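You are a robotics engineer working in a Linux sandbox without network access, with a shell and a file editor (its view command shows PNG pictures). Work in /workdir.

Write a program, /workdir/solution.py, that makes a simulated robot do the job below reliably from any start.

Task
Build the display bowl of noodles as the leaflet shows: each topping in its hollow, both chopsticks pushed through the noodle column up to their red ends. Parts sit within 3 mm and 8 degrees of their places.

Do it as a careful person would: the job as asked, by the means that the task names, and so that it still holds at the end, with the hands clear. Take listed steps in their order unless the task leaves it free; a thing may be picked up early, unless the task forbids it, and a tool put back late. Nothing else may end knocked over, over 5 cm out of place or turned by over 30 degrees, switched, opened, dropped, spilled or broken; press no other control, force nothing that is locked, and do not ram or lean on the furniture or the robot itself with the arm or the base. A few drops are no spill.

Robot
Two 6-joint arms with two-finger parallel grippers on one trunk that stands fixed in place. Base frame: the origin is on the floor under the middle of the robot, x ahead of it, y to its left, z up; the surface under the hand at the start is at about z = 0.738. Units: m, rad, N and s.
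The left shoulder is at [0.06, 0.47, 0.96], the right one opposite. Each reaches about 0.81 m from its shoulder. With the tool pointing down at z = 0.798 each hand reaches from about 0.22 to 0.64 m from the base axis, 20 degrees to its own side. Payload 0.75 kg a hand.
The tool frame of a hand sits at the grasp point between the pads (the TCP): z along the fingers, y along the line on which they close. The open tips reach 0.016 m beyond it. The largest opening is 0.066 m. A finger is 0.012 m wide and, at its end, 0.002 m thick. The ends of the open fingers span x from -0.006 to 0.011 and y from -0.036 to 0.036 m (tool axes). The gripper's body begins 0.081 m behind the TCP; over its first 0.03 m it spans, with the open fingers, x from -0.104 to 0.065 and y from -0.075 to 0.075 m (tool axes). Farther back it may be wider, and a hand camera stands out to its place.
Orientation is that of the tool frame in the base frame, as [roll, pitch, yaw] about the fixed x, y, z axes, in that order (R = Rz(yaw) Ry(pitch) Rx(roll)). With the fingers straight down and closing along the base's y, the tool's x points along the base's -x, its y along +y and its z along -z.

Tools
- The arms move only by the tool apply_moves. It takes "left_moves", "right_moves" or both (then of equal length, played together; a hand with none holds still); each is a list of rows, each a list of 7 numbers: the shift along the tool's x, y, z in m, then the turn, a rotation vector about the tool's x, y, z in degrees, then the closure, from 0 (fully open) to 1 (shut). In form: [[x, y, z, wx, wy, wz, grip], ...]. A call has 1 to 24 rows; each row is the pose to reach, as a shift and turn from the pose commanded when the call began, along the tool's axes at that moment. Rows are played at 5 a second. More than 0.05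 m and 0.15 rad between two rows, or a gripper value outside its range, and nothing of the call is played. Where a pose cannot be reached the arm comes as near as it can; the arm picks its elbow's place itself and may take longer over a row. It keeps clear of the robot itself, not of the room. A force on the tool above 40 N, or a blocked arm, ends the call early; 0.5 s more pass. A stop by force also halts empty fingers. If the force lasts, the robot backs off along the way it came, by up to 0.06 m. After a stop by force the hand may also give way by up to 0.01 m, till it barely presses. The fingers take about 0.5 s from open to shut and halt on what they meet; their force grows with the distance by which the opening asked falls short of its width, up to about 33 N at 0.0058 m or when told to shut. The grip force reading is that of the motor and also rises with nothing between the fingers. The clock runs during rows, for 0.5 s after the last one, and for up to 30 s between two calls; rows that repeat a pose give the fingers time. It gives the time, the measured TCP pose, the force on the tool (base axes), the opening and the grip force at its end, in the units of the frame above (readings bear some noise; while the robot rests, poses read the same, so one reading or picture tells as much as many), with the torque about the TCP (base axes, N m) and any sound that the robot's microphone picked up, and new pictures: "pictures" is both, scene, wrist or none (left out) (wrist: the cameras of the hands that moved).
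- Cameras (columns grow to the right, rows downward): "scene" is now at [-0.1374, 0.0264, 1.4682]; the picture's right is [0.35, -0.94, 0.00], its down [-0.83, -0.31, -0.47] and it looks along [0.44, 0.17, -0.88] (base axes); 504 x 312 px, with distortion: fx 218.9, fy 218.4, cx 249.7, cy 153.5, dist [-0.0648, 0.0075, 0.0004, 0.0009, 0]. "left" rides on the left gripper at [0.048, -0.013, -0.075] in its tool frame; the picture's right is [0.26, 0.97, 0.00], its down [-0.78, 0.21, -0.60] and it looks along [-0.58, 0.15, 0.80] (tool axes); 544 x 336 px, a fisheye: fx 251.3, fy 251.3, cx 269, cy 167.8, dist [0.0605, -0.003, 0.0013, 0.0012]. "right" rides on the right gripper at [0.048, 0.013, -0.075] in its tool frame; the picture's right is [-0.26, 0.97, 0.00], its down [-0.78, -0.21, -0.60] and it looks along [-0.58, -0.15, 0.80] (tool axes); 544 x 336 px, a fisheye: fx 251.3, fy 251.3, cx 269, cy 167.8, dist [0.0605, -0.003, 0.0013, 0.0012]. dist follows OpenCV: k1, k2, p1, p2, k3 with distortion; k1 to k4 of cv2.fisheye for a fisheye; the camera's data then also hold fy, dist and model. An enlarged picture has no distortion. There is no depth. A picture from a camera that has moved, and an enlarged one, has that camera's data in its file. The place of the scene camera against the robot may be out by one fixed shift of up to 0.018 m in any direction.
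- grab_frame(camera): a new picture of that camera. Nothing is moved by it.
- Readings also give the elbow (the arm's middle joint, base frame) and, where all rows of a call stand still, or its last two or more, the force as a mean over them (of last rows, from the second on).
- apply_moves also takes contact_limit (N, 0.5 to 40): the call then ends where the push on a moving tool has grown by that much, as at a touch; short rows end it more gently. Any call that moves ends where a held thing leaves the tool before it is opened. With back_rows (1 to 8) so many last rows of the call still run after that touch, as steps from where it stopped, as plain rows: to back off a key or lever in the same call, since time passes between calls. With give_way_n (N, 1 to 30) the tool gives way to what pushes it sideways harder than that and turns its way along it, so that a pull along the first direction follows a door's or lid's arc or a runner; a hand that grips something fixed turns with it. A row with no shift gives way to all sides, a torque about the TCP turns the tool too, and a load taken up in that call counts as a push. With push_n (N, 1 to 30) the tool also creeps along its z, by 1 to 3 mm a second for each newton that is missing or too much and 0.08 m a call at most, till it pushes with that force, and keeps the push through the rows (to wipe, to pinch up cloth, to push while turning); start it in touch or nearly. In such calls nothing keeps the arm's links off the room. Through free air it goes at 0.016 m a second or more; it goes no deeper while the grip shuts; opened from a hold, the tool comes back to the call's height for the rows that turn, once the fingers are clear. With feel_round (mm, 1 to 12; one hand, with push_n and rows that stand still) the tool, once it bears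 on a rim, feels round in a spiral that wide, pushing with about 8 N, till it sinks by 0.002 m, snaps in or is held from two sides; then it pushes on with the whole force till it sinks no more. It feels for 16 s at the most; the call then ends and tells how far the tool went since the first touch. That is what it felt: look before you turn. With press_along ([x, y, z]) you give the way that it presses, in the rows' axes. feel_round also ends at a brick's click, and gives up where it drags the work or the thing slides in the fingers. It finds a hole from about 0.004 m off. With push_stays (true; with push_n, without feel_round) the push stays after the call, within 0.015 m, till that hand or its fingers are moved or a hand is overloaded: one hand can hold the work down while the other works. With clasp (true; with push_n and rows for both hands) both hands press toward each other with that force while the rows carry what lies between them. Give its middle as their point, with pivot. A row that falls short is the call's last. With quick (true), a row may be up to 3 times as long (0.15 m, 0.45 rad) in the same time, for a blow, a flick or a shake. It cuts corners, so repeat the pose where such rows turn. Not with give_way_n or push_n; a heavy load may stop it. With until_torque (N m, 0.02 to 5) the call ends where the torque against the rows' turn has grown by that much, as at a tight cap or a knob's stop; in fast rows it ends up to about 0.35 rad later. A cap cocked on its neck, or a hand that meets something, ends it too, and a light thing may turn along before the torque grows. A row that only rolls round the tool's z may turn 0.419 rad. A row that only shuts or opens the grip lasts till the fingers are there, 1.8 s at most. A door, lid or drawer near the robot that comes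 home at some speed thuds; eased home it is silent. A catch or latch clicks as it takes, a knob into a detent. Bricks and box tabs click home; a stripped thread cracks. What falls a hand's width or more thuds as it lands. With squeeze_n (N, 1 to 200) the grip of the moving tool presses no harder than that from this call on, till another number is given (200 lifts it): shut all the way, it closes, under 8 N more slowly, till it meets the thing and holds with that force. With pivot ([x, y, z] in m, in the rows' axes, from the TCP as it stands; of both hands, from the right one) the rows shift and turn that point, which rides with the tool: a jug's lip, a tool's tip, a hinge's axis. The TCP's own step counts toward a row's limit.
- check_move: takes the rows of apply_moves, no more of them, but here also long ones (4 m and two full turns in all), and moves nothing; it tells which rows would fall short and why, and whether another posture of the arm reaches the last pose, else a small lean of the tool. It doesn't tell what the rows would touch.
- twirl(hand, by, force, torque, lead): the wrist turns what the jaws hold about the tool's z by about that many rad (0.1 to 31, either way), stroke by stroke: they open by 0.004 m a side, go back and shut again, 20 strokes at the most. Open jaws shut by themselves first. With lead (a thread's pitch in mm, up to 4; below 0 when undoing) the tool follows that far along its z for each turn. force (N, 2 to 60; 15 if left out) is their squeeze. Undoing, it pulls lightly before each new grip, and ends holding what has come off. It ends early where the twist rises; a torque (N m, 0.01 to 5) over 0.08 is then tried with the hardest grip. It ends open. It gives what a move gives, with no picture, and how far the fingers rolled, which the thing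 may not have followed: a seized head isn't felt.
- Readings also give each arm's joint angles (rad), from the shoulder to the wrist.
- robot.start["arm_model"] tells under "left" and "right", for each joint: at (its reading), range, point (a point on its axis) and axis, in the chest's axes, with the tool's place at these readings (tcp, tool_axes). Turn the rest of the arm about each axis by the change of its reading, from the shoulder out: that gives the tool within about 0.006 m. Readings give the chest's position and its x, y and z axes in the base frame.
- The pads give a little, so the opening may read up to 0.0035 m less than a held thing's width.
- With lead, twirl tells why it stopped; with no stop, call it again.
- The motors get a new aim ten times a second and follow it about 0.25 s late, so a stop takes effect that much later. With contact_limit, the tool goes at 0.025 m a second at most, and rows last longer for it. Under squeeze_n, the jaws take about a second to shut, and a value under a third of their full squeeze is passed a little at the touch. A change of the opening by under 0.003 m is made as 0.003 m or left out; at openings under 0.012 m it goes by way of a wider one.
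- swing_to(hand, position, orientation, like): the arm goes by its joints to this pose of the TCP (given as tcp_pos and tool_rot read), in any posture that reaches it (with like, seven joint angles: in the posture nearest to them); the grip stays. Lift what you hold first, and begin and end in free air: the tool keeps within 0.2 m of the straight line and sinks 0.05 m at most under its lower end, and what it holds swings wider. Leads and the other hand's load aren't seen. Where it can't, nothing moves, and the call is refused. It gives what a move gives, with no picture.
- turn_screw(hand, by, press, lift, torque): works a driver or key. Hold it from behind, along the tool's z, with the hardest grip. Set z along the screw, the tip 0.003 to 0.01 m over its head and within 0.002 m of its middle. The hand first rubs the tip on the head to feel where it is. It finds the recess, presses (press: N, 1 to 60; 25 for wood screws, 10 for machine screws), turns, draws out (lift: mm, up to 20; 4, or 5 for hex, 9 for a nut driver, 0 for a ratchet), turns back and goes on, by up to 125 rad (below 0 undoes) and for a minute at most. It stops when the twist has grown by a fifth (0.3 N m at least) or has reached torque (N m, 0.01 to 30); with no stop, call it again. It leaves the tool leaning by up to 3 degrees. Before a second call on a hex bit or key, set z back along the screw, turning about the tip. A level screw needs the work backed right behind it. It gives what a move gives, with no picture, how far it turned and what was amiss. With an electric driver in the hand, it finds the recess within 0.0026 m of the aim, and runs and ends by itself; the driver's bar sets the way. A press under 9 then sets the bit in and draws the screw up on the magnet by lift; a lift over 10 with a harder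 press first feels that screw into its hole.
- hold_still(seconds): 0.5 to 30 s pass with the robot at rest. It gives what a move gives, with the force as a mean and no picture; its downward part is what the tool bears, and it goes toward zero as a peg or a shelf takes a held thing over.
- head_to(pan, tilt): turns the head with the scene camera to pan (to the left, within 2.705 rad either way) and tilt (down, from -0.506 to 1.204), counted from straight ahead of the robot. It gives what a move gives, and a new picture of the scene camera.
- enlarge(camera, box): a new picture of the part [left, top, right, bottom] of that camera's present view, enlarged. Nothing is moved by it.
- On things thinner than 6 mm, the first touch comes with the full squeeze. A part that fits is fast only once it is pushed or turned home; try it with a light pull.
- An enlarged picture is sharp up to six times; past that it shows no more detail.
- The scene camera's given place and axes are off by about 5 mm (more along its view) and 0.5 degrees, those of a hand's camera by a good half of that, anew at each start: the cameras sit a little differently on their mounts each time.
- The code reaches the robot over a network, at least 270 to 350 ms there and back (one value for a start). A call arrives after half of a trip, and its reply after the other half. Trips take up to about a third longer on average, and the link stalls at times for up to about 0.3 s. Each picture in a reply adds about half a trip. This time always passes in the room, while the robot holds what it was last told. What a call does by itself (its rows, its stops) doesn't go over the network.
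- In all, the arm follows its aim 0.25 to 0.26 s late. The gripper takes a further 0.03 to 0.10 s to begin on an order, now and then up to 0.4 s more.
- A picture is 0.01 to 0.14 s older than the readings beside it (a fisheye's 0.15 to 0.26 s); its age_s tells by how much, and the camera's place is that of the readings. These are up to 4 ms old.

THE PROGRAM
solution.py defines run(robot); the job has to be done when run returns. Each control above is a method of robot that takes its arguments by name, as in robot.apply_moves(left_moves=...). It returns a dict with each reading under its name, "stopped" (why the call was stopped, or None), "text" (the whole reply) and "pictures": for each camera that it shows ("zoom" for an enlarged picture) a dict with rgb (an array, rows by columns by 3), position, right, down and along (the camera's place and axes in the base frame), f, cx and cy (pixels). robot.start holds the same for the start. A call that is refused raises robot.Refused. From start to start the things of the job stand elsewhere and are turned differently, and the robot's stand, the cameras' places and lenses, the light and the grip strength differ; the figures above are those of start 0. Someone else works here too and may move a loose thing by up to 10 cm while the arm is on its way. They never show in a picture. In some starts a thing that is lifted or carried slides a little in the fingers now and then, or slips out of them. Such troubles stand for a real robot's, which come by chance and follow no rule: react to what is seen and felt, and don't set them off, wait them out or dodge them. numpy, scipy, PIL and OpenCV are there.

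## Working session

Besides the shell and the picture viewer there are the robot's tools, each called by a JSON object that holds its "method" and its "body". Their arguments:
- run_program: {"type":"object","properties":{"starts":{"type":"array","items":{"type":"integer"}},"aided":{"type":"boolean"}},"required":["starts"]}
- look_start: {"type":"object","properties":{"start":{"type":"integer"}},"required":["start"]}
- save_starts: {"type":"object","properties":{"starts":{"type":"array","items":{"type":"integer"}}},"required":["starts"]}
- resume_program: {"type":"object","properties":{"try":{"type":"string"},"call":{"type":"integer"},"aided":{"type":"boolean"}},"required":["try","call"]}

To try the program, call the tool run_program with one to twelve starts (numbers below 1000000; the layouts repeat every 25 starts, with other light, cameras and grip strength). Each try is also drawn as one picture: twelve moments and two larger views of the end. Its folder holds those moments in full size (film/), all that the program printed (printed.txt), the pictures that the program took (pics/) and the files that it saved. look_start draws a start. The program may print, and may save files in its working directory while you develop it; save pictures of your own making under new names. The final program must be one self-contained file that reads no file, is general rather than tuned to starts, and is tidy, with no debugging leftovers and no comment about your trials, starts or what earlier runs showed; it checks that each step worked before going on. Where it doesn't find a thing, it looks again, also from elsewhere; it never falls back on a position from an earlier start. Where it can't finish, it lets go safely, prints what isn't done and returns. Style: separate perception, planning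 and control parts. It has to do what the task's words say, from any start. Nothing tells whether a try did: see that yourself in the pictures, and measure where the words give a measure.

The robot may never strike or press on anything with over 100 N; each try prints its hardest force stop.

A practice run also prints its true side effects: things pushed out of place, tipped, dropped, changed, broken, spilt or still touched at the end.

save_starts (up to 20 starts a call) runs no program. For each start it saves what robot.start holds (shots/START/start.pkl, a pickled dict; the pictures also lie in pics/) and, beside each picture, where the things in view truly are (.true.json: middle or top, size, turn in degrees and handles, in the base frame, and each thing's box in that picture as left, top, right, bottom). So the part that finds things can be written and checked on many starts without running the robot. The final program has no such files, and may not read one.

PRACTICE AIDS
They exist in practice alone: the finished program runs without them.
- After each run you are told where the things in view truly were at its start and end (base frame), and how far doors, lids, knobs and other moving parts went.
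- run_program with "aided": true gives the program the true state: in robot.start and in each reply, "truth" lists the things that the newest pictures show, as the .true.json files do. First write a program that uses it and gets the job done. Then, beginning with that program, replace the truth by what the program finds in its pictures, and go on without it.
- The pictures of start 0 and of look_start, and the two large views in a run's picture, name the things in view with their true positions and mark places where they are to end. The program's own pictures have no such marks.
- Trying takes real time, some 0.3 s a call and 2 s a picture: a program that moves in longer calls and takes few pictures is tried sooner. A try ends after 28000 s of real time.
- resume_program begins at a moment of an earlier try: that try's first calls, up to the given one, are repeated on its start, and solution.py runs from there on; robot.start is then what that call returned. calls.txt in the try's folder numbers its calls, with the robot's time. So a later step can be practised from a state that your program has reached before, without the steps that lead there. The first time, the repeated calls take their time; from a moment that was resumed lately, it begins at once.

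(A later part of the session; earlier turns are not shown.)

{"method": "resume_program", "body": {"try": "012_start17", "call": 128, "aided": true}}

```text
start 17: the program ran to its end; ended at 335 s after 51 calls; force stops 0; side effects: model pork is still touched; picture: runs/014_start17/film.png
truly, at the start (base frame, m): red display bowl middle [0.442, 0.088, 0.782], turned -90.0 degrees; plastic pork slice middle [0.325, 0.387, 0.747], turned 66.0 degrees; plastic pork slice middle [0.483, 0.469, 0.747], turned 115.0 degrees; plastic pork slice middle [0.263, 0.477, 0.747], turned -5.0 degrees; plastic egg half middle [0.411, 0.349, 0.748], turned -14.0 degrees; plastic egg half middle [0.667, 0.33, 0.748], turned 52.0 degrees; plastic fish cake middle [0.402, 0.412, 0.747], turned 129.0 degrees; plastic fish cake middle [0.33, 0.526, 0.747], turned 133.0 degrees; plastic mushroom middle [0.57, 0.512, 0.75], turned 150.0 degrees; plastic sweetcorn heap middle [0.369, -0.292, 0.747], turned -7.0 degrees; plastic butter cube middle [0.578, -0.081, 0.747], turned 113.0 degrees; plastic spring onion heap middle [0.356, -0.119, 0.747], turned 179.0 degrees; plastic bamboo shoot middle [0.449, -0.094, 0.748], turned 129.0 degrees; plastic bamboo shoot middle [0.252, 0.076, 0.748], turned -32.0 degrees; plastic seaweed sheet middle [0.529, 0.309, 0.777], turned -86.0 degrees; plastic seaweed sheet middle [0.523, 0.388, 0.777], turned -86.0 degrees
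truly, at the end (base frame, m): red display bowl middle [0.442, 0.088, 0.782], turned -90.0 degrees; plastic pork slice middle [0.325, 0.387, 0.747], turned 66.0 degrees; plastic pork slice middle [0.484, 0.099, 0.82], turned 56.0 degrees; plastic pork slice middle [0.263, 0.477, 0.747], turned -5.0 degrees; plastic egg half middle [0.371, 0.039, 0.814], turned 34.0 degrees; plastic egg half middle [0.667, 0.33, 0.748], turned 52.0 degrees; plastic fish cake middle [0.412, 0.068, 0.813], turned 97.0 degrees; plastic fish cake middle [0.414, 0.115, 0.813], turned 142.0 degrees; plastic mushroom middle [0.57, 0.512, 0.75], turned 150.0 degrees; plastic sweetcorn heap middle [0.369, -0.292, 0.747], turned -7.0 degrees; plastic spring onion heap middle [0.356, -0.119, 0.747], turned 179.0 degrees; plastic bamboo shoot middle [0.449, -0.094, 0.748], turned 129.0 degrees; plastic bamboo shoot middle [0.252, 0.076, 0.748], turned -32.0 degrees; plastic seaweed sheet middle [0.529, 0.309, 0.777], turned -86.0 degrees; plastic seaweed sheet middle [0.523, 0.388, 0.777], turned -86.0 degrees; plastic noodle column middle [0.301, -0.234, 0.805], turned -110.0 degrees
7 0.27 0.69 0.58 1.34]
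   [24] bowl (171, array([-0.32, -0.75, -0.01,  0.09, -0.02,  0.05]))
[ 9.  0. -2.] [10.35 -0.73  0.99] [-23.34  -1.03   2.1 ] [11.09 -0.52  0.6 ]
[ 3.  0. -2.] [ 6.01 -0.35  1.28] [26.57 -0.28 -1.1 ] 
[-3.  0. -2.] [ 0.02 -0.13  1.38] [25.57 -0.49 -0.8 ] 
   [28] held 0.85 [-0.   -0.06 -0.07 -0.    0.07 -0.44] sd [0.2  0.17 0.27 0.67 0.57 1.32]
   [28] bowl (156, array([-0.31, -0.6 ,  0.1 ,  0.05,  0.03, -0.03]))
[-9.  0. -2.] [-6.7  -0.25  1.28] [24.01 -0.37 -1.2 ] [-6.08 -0.14  0.92]
   [30] held 0.87 [-0.03  0.03 -0.01  0.22  0.14 -0.31] sd [0.2  0.17 0.26 0.66 0.55 1.31]
   [30] bowl (162, array([-0.27, -0.83,  0.29,  0.03,  0.01,  0.05]))
[0. 0. 4.] [0.08 0.73 4.4 ] [-21.73   0.62   0.1 ] [0.81 0.96 3.9 ]
   [32] held 0.86 [-0.    0.03 -0.02  0.22  0.09 -0.31] sd [0.2  0.17 0.27 0.67 0.57 1.34]
   [32] bowl (169, array([-0.54, -0.57, -0.01,  0.07, -0.01, -0.02]))
[ 0.  0. -5.] [0.74 0.96 0.89] [-5.27 -0.3  11.4 ] [1.39 0.87 0.67]
[ 0.  3. -5.] [0.86 0.96 0.89] [-12.32  -1.6    9.4 ] 
[ 0.  6. -5.] [1.69 1.08 0.79] [-20.53  -1.39   5.3 ] 
[ 0.  9. -5.] [1.85 1.06 0.89] [ 0.28 -1.87  8.9 ] 
   [37] held 0.86 [-0.06  0.03  0.02  0.35  0.2  -0.44] sd [0.2  0.17 0.27 0.67 0.57 1.32]
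   [37] bowl (170, array([-0.37, -0.71, -0.1 ,  0.1 ,  0.06,  0.01]))
[ 0. 12. -5.] [1.8  1.18 0.89] [-7.28 -3.34  9.4 ] [2.48 1.25 0.75]
[ 0.  6. -5.] [1.8  1.67 0.89] [ 7.64 -0.31  8.1 ] 
[ 0.  0. -5.] [2.   1.97 0.59] [-20.7    0.18   6.  ] 
[ 0. -6. -5.] [3.   1.69 0.89] [3.98 1.96 8.3 ] 
   [42] held 0.84 [ 0.01  0.02 -0.01  0.35  0.11 -0.58] sd [0.2  0.17 0.27 0.67 0.56 1.32]
   [42] bowl (174, array([-0.71, -0.74,  0.04,  0.12,  0.03, -0.05]))
[  0. -12.  -5.] [ 3.46 -4.66  0.99] [-18.87   1.74   3.5 ] [ 4.34 -4.73  0.7 ]
[ 0.  0. -5.] [1.86 1.41 1.39] [-9.43  0.09 -1.6 ] 
[ 3.  0. -5.] [4.62 1.4  1.09] [-21.99  -0.92   4.2 ] 
[ 6.  0. -5.] [7.72 1.48 0.89] [-21.26   0.23   4.9 ] 
   [47] held 0.86 [ 0.03 -0.01 -0.1   0.3   0.13 -0.41] sd [0.2  0.18 0.28 0.69 0.58 1.33]
   [47] bowl (165, array([-0.8 , -0.72,  0.17,  0.15,  0.03, -0.06]))
[ 9.  0. -5.] [10.45  1.59  1.09] [-23.42  -0.18   4.6 ] [11.4   1.48  0.5 ]
[ 3.  0. -5.] [6.44 1.21 1.08] [26.41 -0.55  1.1 ] 
[-3.  0. -5.] [0.4  1.28 0.98] [24.42  0.24  0.4 ] 
   [51] held 0.86 [-0.1   0.08  0.1   0.49  0.39 -0.6 ] sd [0.2  0.17 0.26 0.66 0.56 1.31]
   [51] bowl (161, array([-0.34, -0.74,  0.02,  0.05, -0.07,  0.  ]))
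[-9.  0. -5.] [-5.45  1.15  0.98] [24.    0.41  0.3 ] [-4.8   1.2   0.89]
```

```bash
cd /workdir && grep -v -e held -e bowl runs/014_start17/printed.txt
```

```text
0.5566223515535788 [0.71 0.91 0.81 0.01 1.43 1.06]
[0. 0. 4.] [2.44 0.69 8.19] [-22.28  -0.12  -1.2 ] [3.46 0.36 7.81]
[ 0.  0. -2.] [1.94 0.29 0.99] [-1.19  1.09  4.7 ] [2.66 0.32 0.77]
[ 0.  3. -2.] [1.97 0.26 0.99] [-1.82 -1.56  5.5 ] 
[ 0.  6. -2.] [1.95 0.22 0.99] [ 3.83 -0.93  5.9 ] 
[ 0.  9. -2.] [2.03 0.28 0.99] [13.46 -2.03  6.8 ] 
[ 0. 12. -2.] [2.07 1.87 1.19] [ 8.59 -1.73  8.5 ] [2.89 1.7  0.84]
[ 0.  6. -2.] [2.14 2.15 1.19] [ 6.5  -0.36  8.  ] 
[ 0.  0. -2.] [2.24 2.28 1.19] [12.84  0.99  6.8 ] 
[ 0. -6. -2.] [2.23 2.26 1.18] [-10.01   2.62   3.3 ] 
[  0. -12.  -2.] [ 1.88 -6.27  1.  ] [-1.51  0.68  5.7 ] [ 2.83 -6.37  0.79]
[ 0.  0. -2.] [ 1.67 -6.27  1.29] [18.49 -2.07  1.3 ] 
[ 3.  0. -2.] [ 3.05 -0.5   0.99] [-22.39  -0.61   1.8 ] 
[ 6.  0. -2.] [ 5.82 -0.51  0.79] [-22.57  -0.24   2.1 ] 
[ 9.  0. -2.] [10.35 -0.73  0.99] [-23.34  -1.03   2.1 ] [11.09 -0.52  0.6 ]
[ 3.  0. -2.] [ 6.01 -0.35  1.28] [26.57 -0.28 -1.1 ] 
[-3.  0. -2.] [ 0.02 -0.13  1.38] [25.57 -0.49 -0.8 ] 
[-9.  0. -2.] [-6.7  -0.25  1.28] [24.01 -0.37 -1.2 ] [-6.08 -0.14  0.92]
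[0. 0. 4.] [0.08 0.73 4.4 ] [-21.73   0.62   0.1 ] [0.81 0.96 3.9 ]
[ 0.  0. -5.] [0.74 0.96 0.89] [-5.27 -0.3  11.4 ] [1.39 0.87 0.67]
[ 0.  3. -5.] [0.86 0.96 0.89] [-12.32  -1.6    9.4 ] 
[ 0.  6. -5.] [1.69 1.08 0.79] [-20.53  -1.39   5.3 ] 
[ 0.  9. -5.] [1.85 1.06 0.89] [ 0.28 -1.87  8.9 ] 
[ 0. 12. -5.] [1.8  1.18 0.89] [-7.28 -3.34  9.4 ] [2.48 1.25 0.75]
[ 0.  6. -5.] [1.8  1.67 0.89] [ 7.64 -0.31  8.1 ] 
[ 0.  0. -5.] [2.   1.97 0.59] [-20.7    0.18   6.  ] 
[ 0. -6. -5.] [3.   1.69 0.89] [3.98 1.96 8.3 ] 
[  0. -12.  -5.] [ 3.46 -4.66  0.99] [-18.87   1.74   3.5 ] [ 4.34 -4.73  0.7 ]
[ 0.  0. -5.] [1.86 1.41 1.39] [-9.43  0.09 -1.6 ] 
[ 3.  0. -5.] [4.62 1.4  1.09] [-21.99  -0.92   4.2 ] 
[ 6.  0. -5.] [7.72 1.48 0.89] [-21.26   0.23   4.9 ] 
[ 9.  0. -5.] [10.45  1.59  1.09] [-23.42  -0.18   4.6 ] [11.4   1.48  0.5 ]
[ 3.  0. -5.] [6.44 1.21 1.08] [26.41 -0.55  1.1 ] 
[-3.  0. -5.] [0.4  1.28 0.98] [24.42  0.24  0.4 ] 
[-9.  0. -5.] [-5.45  1.15  0.98] [24.    0.41  0.3 ] [-4.8   1.2   0.89]
```

```bash
cd /workdir && ls -la . src exp runs && wc -l src/*
```

```text
.:
total 144
drwxr-xr-x  8 agent agent  4096 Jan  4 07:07 .
drwxr-xr-x 22 root  root   4096 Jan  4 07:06 ..
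-rwxr-xr-x  1 agent agent   186 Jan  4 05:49 build_exp.sh
drwxr-xr-x  2 agent agent  4096 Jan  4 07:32 exp
-rw-r--r--  1 agent agent   753 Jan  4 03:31 mont.py
drwxr-xr-x  2 agent agent  4096 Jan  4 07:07 pics
drwxr-xr-x 29 agent agent  4096 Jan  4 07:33 runs
drwxr-xr-x 22 agent agent  4096 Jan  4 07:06 shots
-rw-r--r--  1 agent agent 91777 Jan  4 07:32 solution.py
drwxr-xr-x  2 agent agent  4096 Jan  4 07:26 src
drwxr-xr-x  3 agent agent  4096 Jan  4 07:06 start0

exp:
total 68252
drwxr-xr-x 2 agent agent     4096 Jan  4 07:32 .
drwxr-xr-x 8 agent agent     4096 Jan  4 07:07 ..
-rw-r--r-- 1 agent agent    15373 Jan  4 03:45 arm7.pkl
-rw-r--r-- 1 agent agent     1197 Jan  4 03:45 armfit.py
-rw-r--r-- 1 agent agent     4299 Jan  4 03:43 ba.py
-rw-r--r-- 1 agent agent 27728712 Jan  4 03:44 ba7.pkl
-rw-r--r-- 1 agent agent     2066 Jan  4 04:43 bowl10.pkl
-rw-r--r-- 1 agent agent   586254 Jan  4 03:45 bowlmap.png
-rw-r--r-- 1 agent agent     2181 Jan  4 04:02 carve.py
-rw-r--r-- 1 agent agent      531 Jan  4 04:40 d10.py
-rw-r--r-- 1 agent agent     3478 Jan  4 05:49 dev.py
-rw-r--r-- 1 agent agent      112 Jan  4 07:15 devlib.py
-rw-r--r-- 1 agent agent     1797 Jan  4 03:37 e1.py
-rw-r--r-- 1 agent agent     3177 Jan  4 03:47 e2.py
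-rw-r--r-- 1 agent agent     3845 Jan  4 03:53 e3.py
-rw-r--r-- 1 agent agent     2623 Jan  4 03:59 e4.py
-rw-r--r-- 1 agent agent     3443 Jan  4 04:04 e5.py
-rw-r--r-- 1 agent agent     1885 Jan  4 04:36 e6.py
-rw-r--r-- 1 agent agent      791 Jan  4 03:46 fr.py
-rw-r--r-- 1 agent agent     1917 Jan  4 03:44 geo.py
-rw-r--r-- 1 agent agent     1791 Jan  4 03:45 geo2.py
-rw-r--r-- 1 agent agent   208666 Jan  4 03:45 holl.pkl
-rw-r--r-- 1 agent agent     2200 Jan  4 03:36 kin0.py
-rw-r--r-- 1 agent agent   193172 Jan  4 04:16 lag.pkl
-rw-r--r-- 1 agent agent     1088 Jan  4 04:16 lag.py
-rw-r--r-- 1 agent agent      605 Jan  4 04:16 lag2.py
-rw-r--r-- 1 agent agent     1044 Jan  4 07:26 lag3.py
-rw-r--r-- 1 agent agent     1308 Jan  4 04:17 lay.py
-rw-r--r-- 1 agent agent      260 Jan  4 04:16 lib.py
-rw-r--r-- 1 agent agent 40852165 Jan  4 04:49 mos.pkl
-rw-r--r-- 1 agent agent      952 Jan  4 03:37 rec.py
-rw-r--r-- 1 agent agent      180 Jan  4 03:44 rim.pkl
-rw-r--r-- 1 agent agent     3033 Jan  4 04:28 s1.py
-rw-r--r-- 1 agent agent     1432 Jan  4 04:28 s2.py
-rw-r--r-- 1 agent agent      611 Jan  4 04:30 s3.py
-rw-r--r-- 1 agent agent     2216 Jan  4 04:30 s4.py
-rw-r--r-- 1 agent agent     1867 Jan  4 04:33 s5.py
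-rw-r--r-- 1 agent agent     1906 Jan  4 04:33 s6.py
-rw-r--r-- 1 agent agent     1630 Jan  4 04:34 s7.py
-rw-r--r-- 1 agent agent    44960 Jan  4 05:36 scenes.pkl
-rw-r--r-- 1 agent agent     2984 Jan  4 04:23 sfit.py
-rw-r--r-- 1 agent agent     1343 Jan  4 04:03 shape.py
-rw-r--r-- 1 agent agent      381 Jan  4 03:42 show.py
-rw-r--r-- 1 agent agent     1087 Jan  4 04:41 t_bowl.py
-rw-r--r-- 1 agent agent      241 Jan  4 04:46 t_f0.py
-rw-r--r-- 1 agent agent      960 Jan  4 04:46 t_f1.py
-rw-r--r-- 1 agent agent      350 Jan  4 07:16 t_f2.py
-rw-r--r-- 1 agent agent      991 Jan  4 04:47 t_k.py
-rw-r--r-- 1 agent agent     1305 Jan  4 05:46 t_p1.py
-rw-r--r-- 1 agent agent      788 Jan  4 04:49 t_s0.py
-rw-r--r-- 1 agent agent      697 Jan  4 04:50 t_s1.py
-rw-r--r-- 1 agent agent     1136 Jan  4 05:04 t_s10.py
-rw-r--r-- 1 agent agent      892 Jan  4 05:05 t_s11.py
-rw-r--r-- 1 agent agent      799 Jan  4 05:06 t_s12.py
-rw-r--r-- 1 agent agent      997 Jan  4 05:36 t_s13.py
-rw-r--r-- 1 agent agent      675 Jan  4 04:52 t_s2.py
-rw-r--r-- 1 agent agent      508 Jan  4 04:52 t_s3.py
-rw-r--r-- 1 agent agent     1668 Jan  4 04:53 t_s4.py
-rw-r--r-- 1 agent agent     1658 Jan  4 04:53 t_s5.py
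-rw-r--r-- 1 agent agent     1524 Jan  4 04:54 t_s6.py
-rw-r--r-- 1 agent agent     1013 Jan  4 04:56 t_s7.py
-rw-r--r-- 1 agent agent     2264 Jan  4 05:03 t_s8.py
-rw-r--r-- 1 agent agent     1876 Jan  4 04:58 t_s9.py
-rw-r--r-- 1 agent agent     2333 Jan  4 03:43 vis0.py
-rw-r--r-- 1 agent agent     3415 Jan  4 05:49 x1.py
-rw-r--r-- 1 agent agent     1167 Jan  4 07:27 x2.py
-rw-r--r-- 1 agent agent     1335 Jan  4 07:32 x3.py

runs:
total 116
drwxr-xr-x 29 agent agent 4096 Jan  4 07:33 .
drwxr-xr-x  8 agent agent 4096 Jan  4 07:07 ..
drwxr-xr-x  3 agent agent 4096 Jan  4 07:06 002_start1
drwxr-xr-x  2 agent agent 4096 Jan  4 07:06 003_start1
drwxr-xr-x  2 agent agent 4096 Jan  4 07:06 004_start1
drwxr-xr-x  2 agent agent 4096 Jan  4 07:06 005_start7
drwxr-xr-x  2 agent agent 4096 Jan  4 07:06 006_start7
drwxr-xr-x  2 agent agent 4096 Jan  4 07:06 007_start7
drwxr-xr-x  2 agent agent 4096 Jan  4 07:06 008_start7
drwxr-xr-x  2 agent agent 4096 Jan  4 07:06 009_start10
drwxr-xr-x  2 agent agent 4096 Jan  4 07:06 009_start17
drwxr-xr-x  2 agent agent 4096 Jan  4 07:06 009_start7
drwxr-xr-x  2 agent agent 4096 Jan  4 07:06 010_start0
drwxr-xr-x  2 agent agent 4096 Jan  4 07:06 010_start11
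drwxr-xr-x  2 agent agent 4096 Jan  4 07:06 010_start13
drwxr-xr-x  2 agent agent 4096 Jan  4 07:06 010_start15
drwxr-xr-x  2 agent agent 4096 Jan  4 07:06 010_start16
drwxr-xr-x  2 agent agent 4096 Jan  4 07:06 010_start17
drwxr-xr-x  2 agent agent 4096 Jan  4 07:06 010_start18
drwxr-xr-x  2 agent agent 4096 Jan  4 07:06 010_start2
drwxr-xr-x  2 agent agent 4096 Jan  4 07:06 010_start3
drwxr-xr-x  2 agent agent 4096 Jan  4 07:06 010_start4
drwxr-xr-x  2 agent agent 4096 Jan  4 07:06 010_start5
drwxr-xr-x  2 agent agent 4096 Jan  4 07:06 010_start8
drwxr-xr-x  2 agent agent 4096 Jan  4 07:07 011_start15
drwxr-xr-x  4 agent agent 4096 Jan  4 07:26 012_start15
drwxr-xr-x  4 agent agent 4096 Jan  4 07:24 012_start17
drwxr-xr-x  4 agent agent 4096 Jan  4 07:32 013_start17
drwxr-xr-x  4 agent agent 4096 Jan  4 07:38 014_start17

src:
total 132
drwxr-xr-x 2 agent agent  4096 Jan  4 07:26 .
drwxr-xr-x 8 agent agent  4096 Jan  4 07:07 ..
-rw-r--r-- 1 agent agent   806 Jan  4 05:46 00_head.py
-rw-r--r-- 1 agent agent  5465 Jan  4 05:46 10_geometry.py
-rw-r--r-- 1 agent agent  2340 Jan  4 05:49 15_shape.py
-rw-r--r-- 1 agent agent  8271 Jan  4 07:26 20_kit.py
-rw-r--r-- 1 agent agent  3314 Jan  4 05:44 25_kinematics.py
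-rw-r--r-- 1 agent agent   989 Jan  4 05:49 26_hand.py
-rw-r--r-- 1 agent agent  2672 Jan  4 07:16 27_calibration.py
-rw-r--r-- 1 agent agent  2181 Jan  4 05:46 28_scene.py
-rw-r--r-- 1 agent agent  6173 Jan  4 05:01 30_view.py
-rw-r--r-- 1 agent agent  6580 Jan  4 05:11 32_edges.py
-rw-r--r-- 1 agent agent  8047 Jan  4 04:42 34_bowl.py
-rw-r--r-- 1 agent agent 10596 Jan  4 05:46 36_table.py
-rw-r--r-- 1 agent agent  8720 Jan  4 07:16 38_eyes.py
-rw-r--r-- 1 agent agent  4870 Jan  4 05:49 40_room.py
-rw-r--r-- 1 agent agent  5731 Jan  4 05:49 42_transfers.py
-rw-r--r-- 1 agent agent  5961 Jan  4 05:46 50_arm.py
-rw-r--r-- 1 agent agent  4248 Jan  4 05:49 60_job.py
   29 src/00_head.py
  174 src/10_geometry.py
   53 src/15_shape.py
  190 src/20_kit.py
   72 src/25_kinematics.py
   22 src/26_hand.py
   69 src/27_calibration.py
   61 src/28_scene.py
  125 src/30_view.py
  131 src/32_edges.py
  153 src/34_bowl.py
  183 src/36_table.py
  164 src/38_eyes.py
   92 src/40_room.py
  119 src/42_transfers.py
  127 src/50_arm.py
   85 src/60_job.py
 1849 total
```

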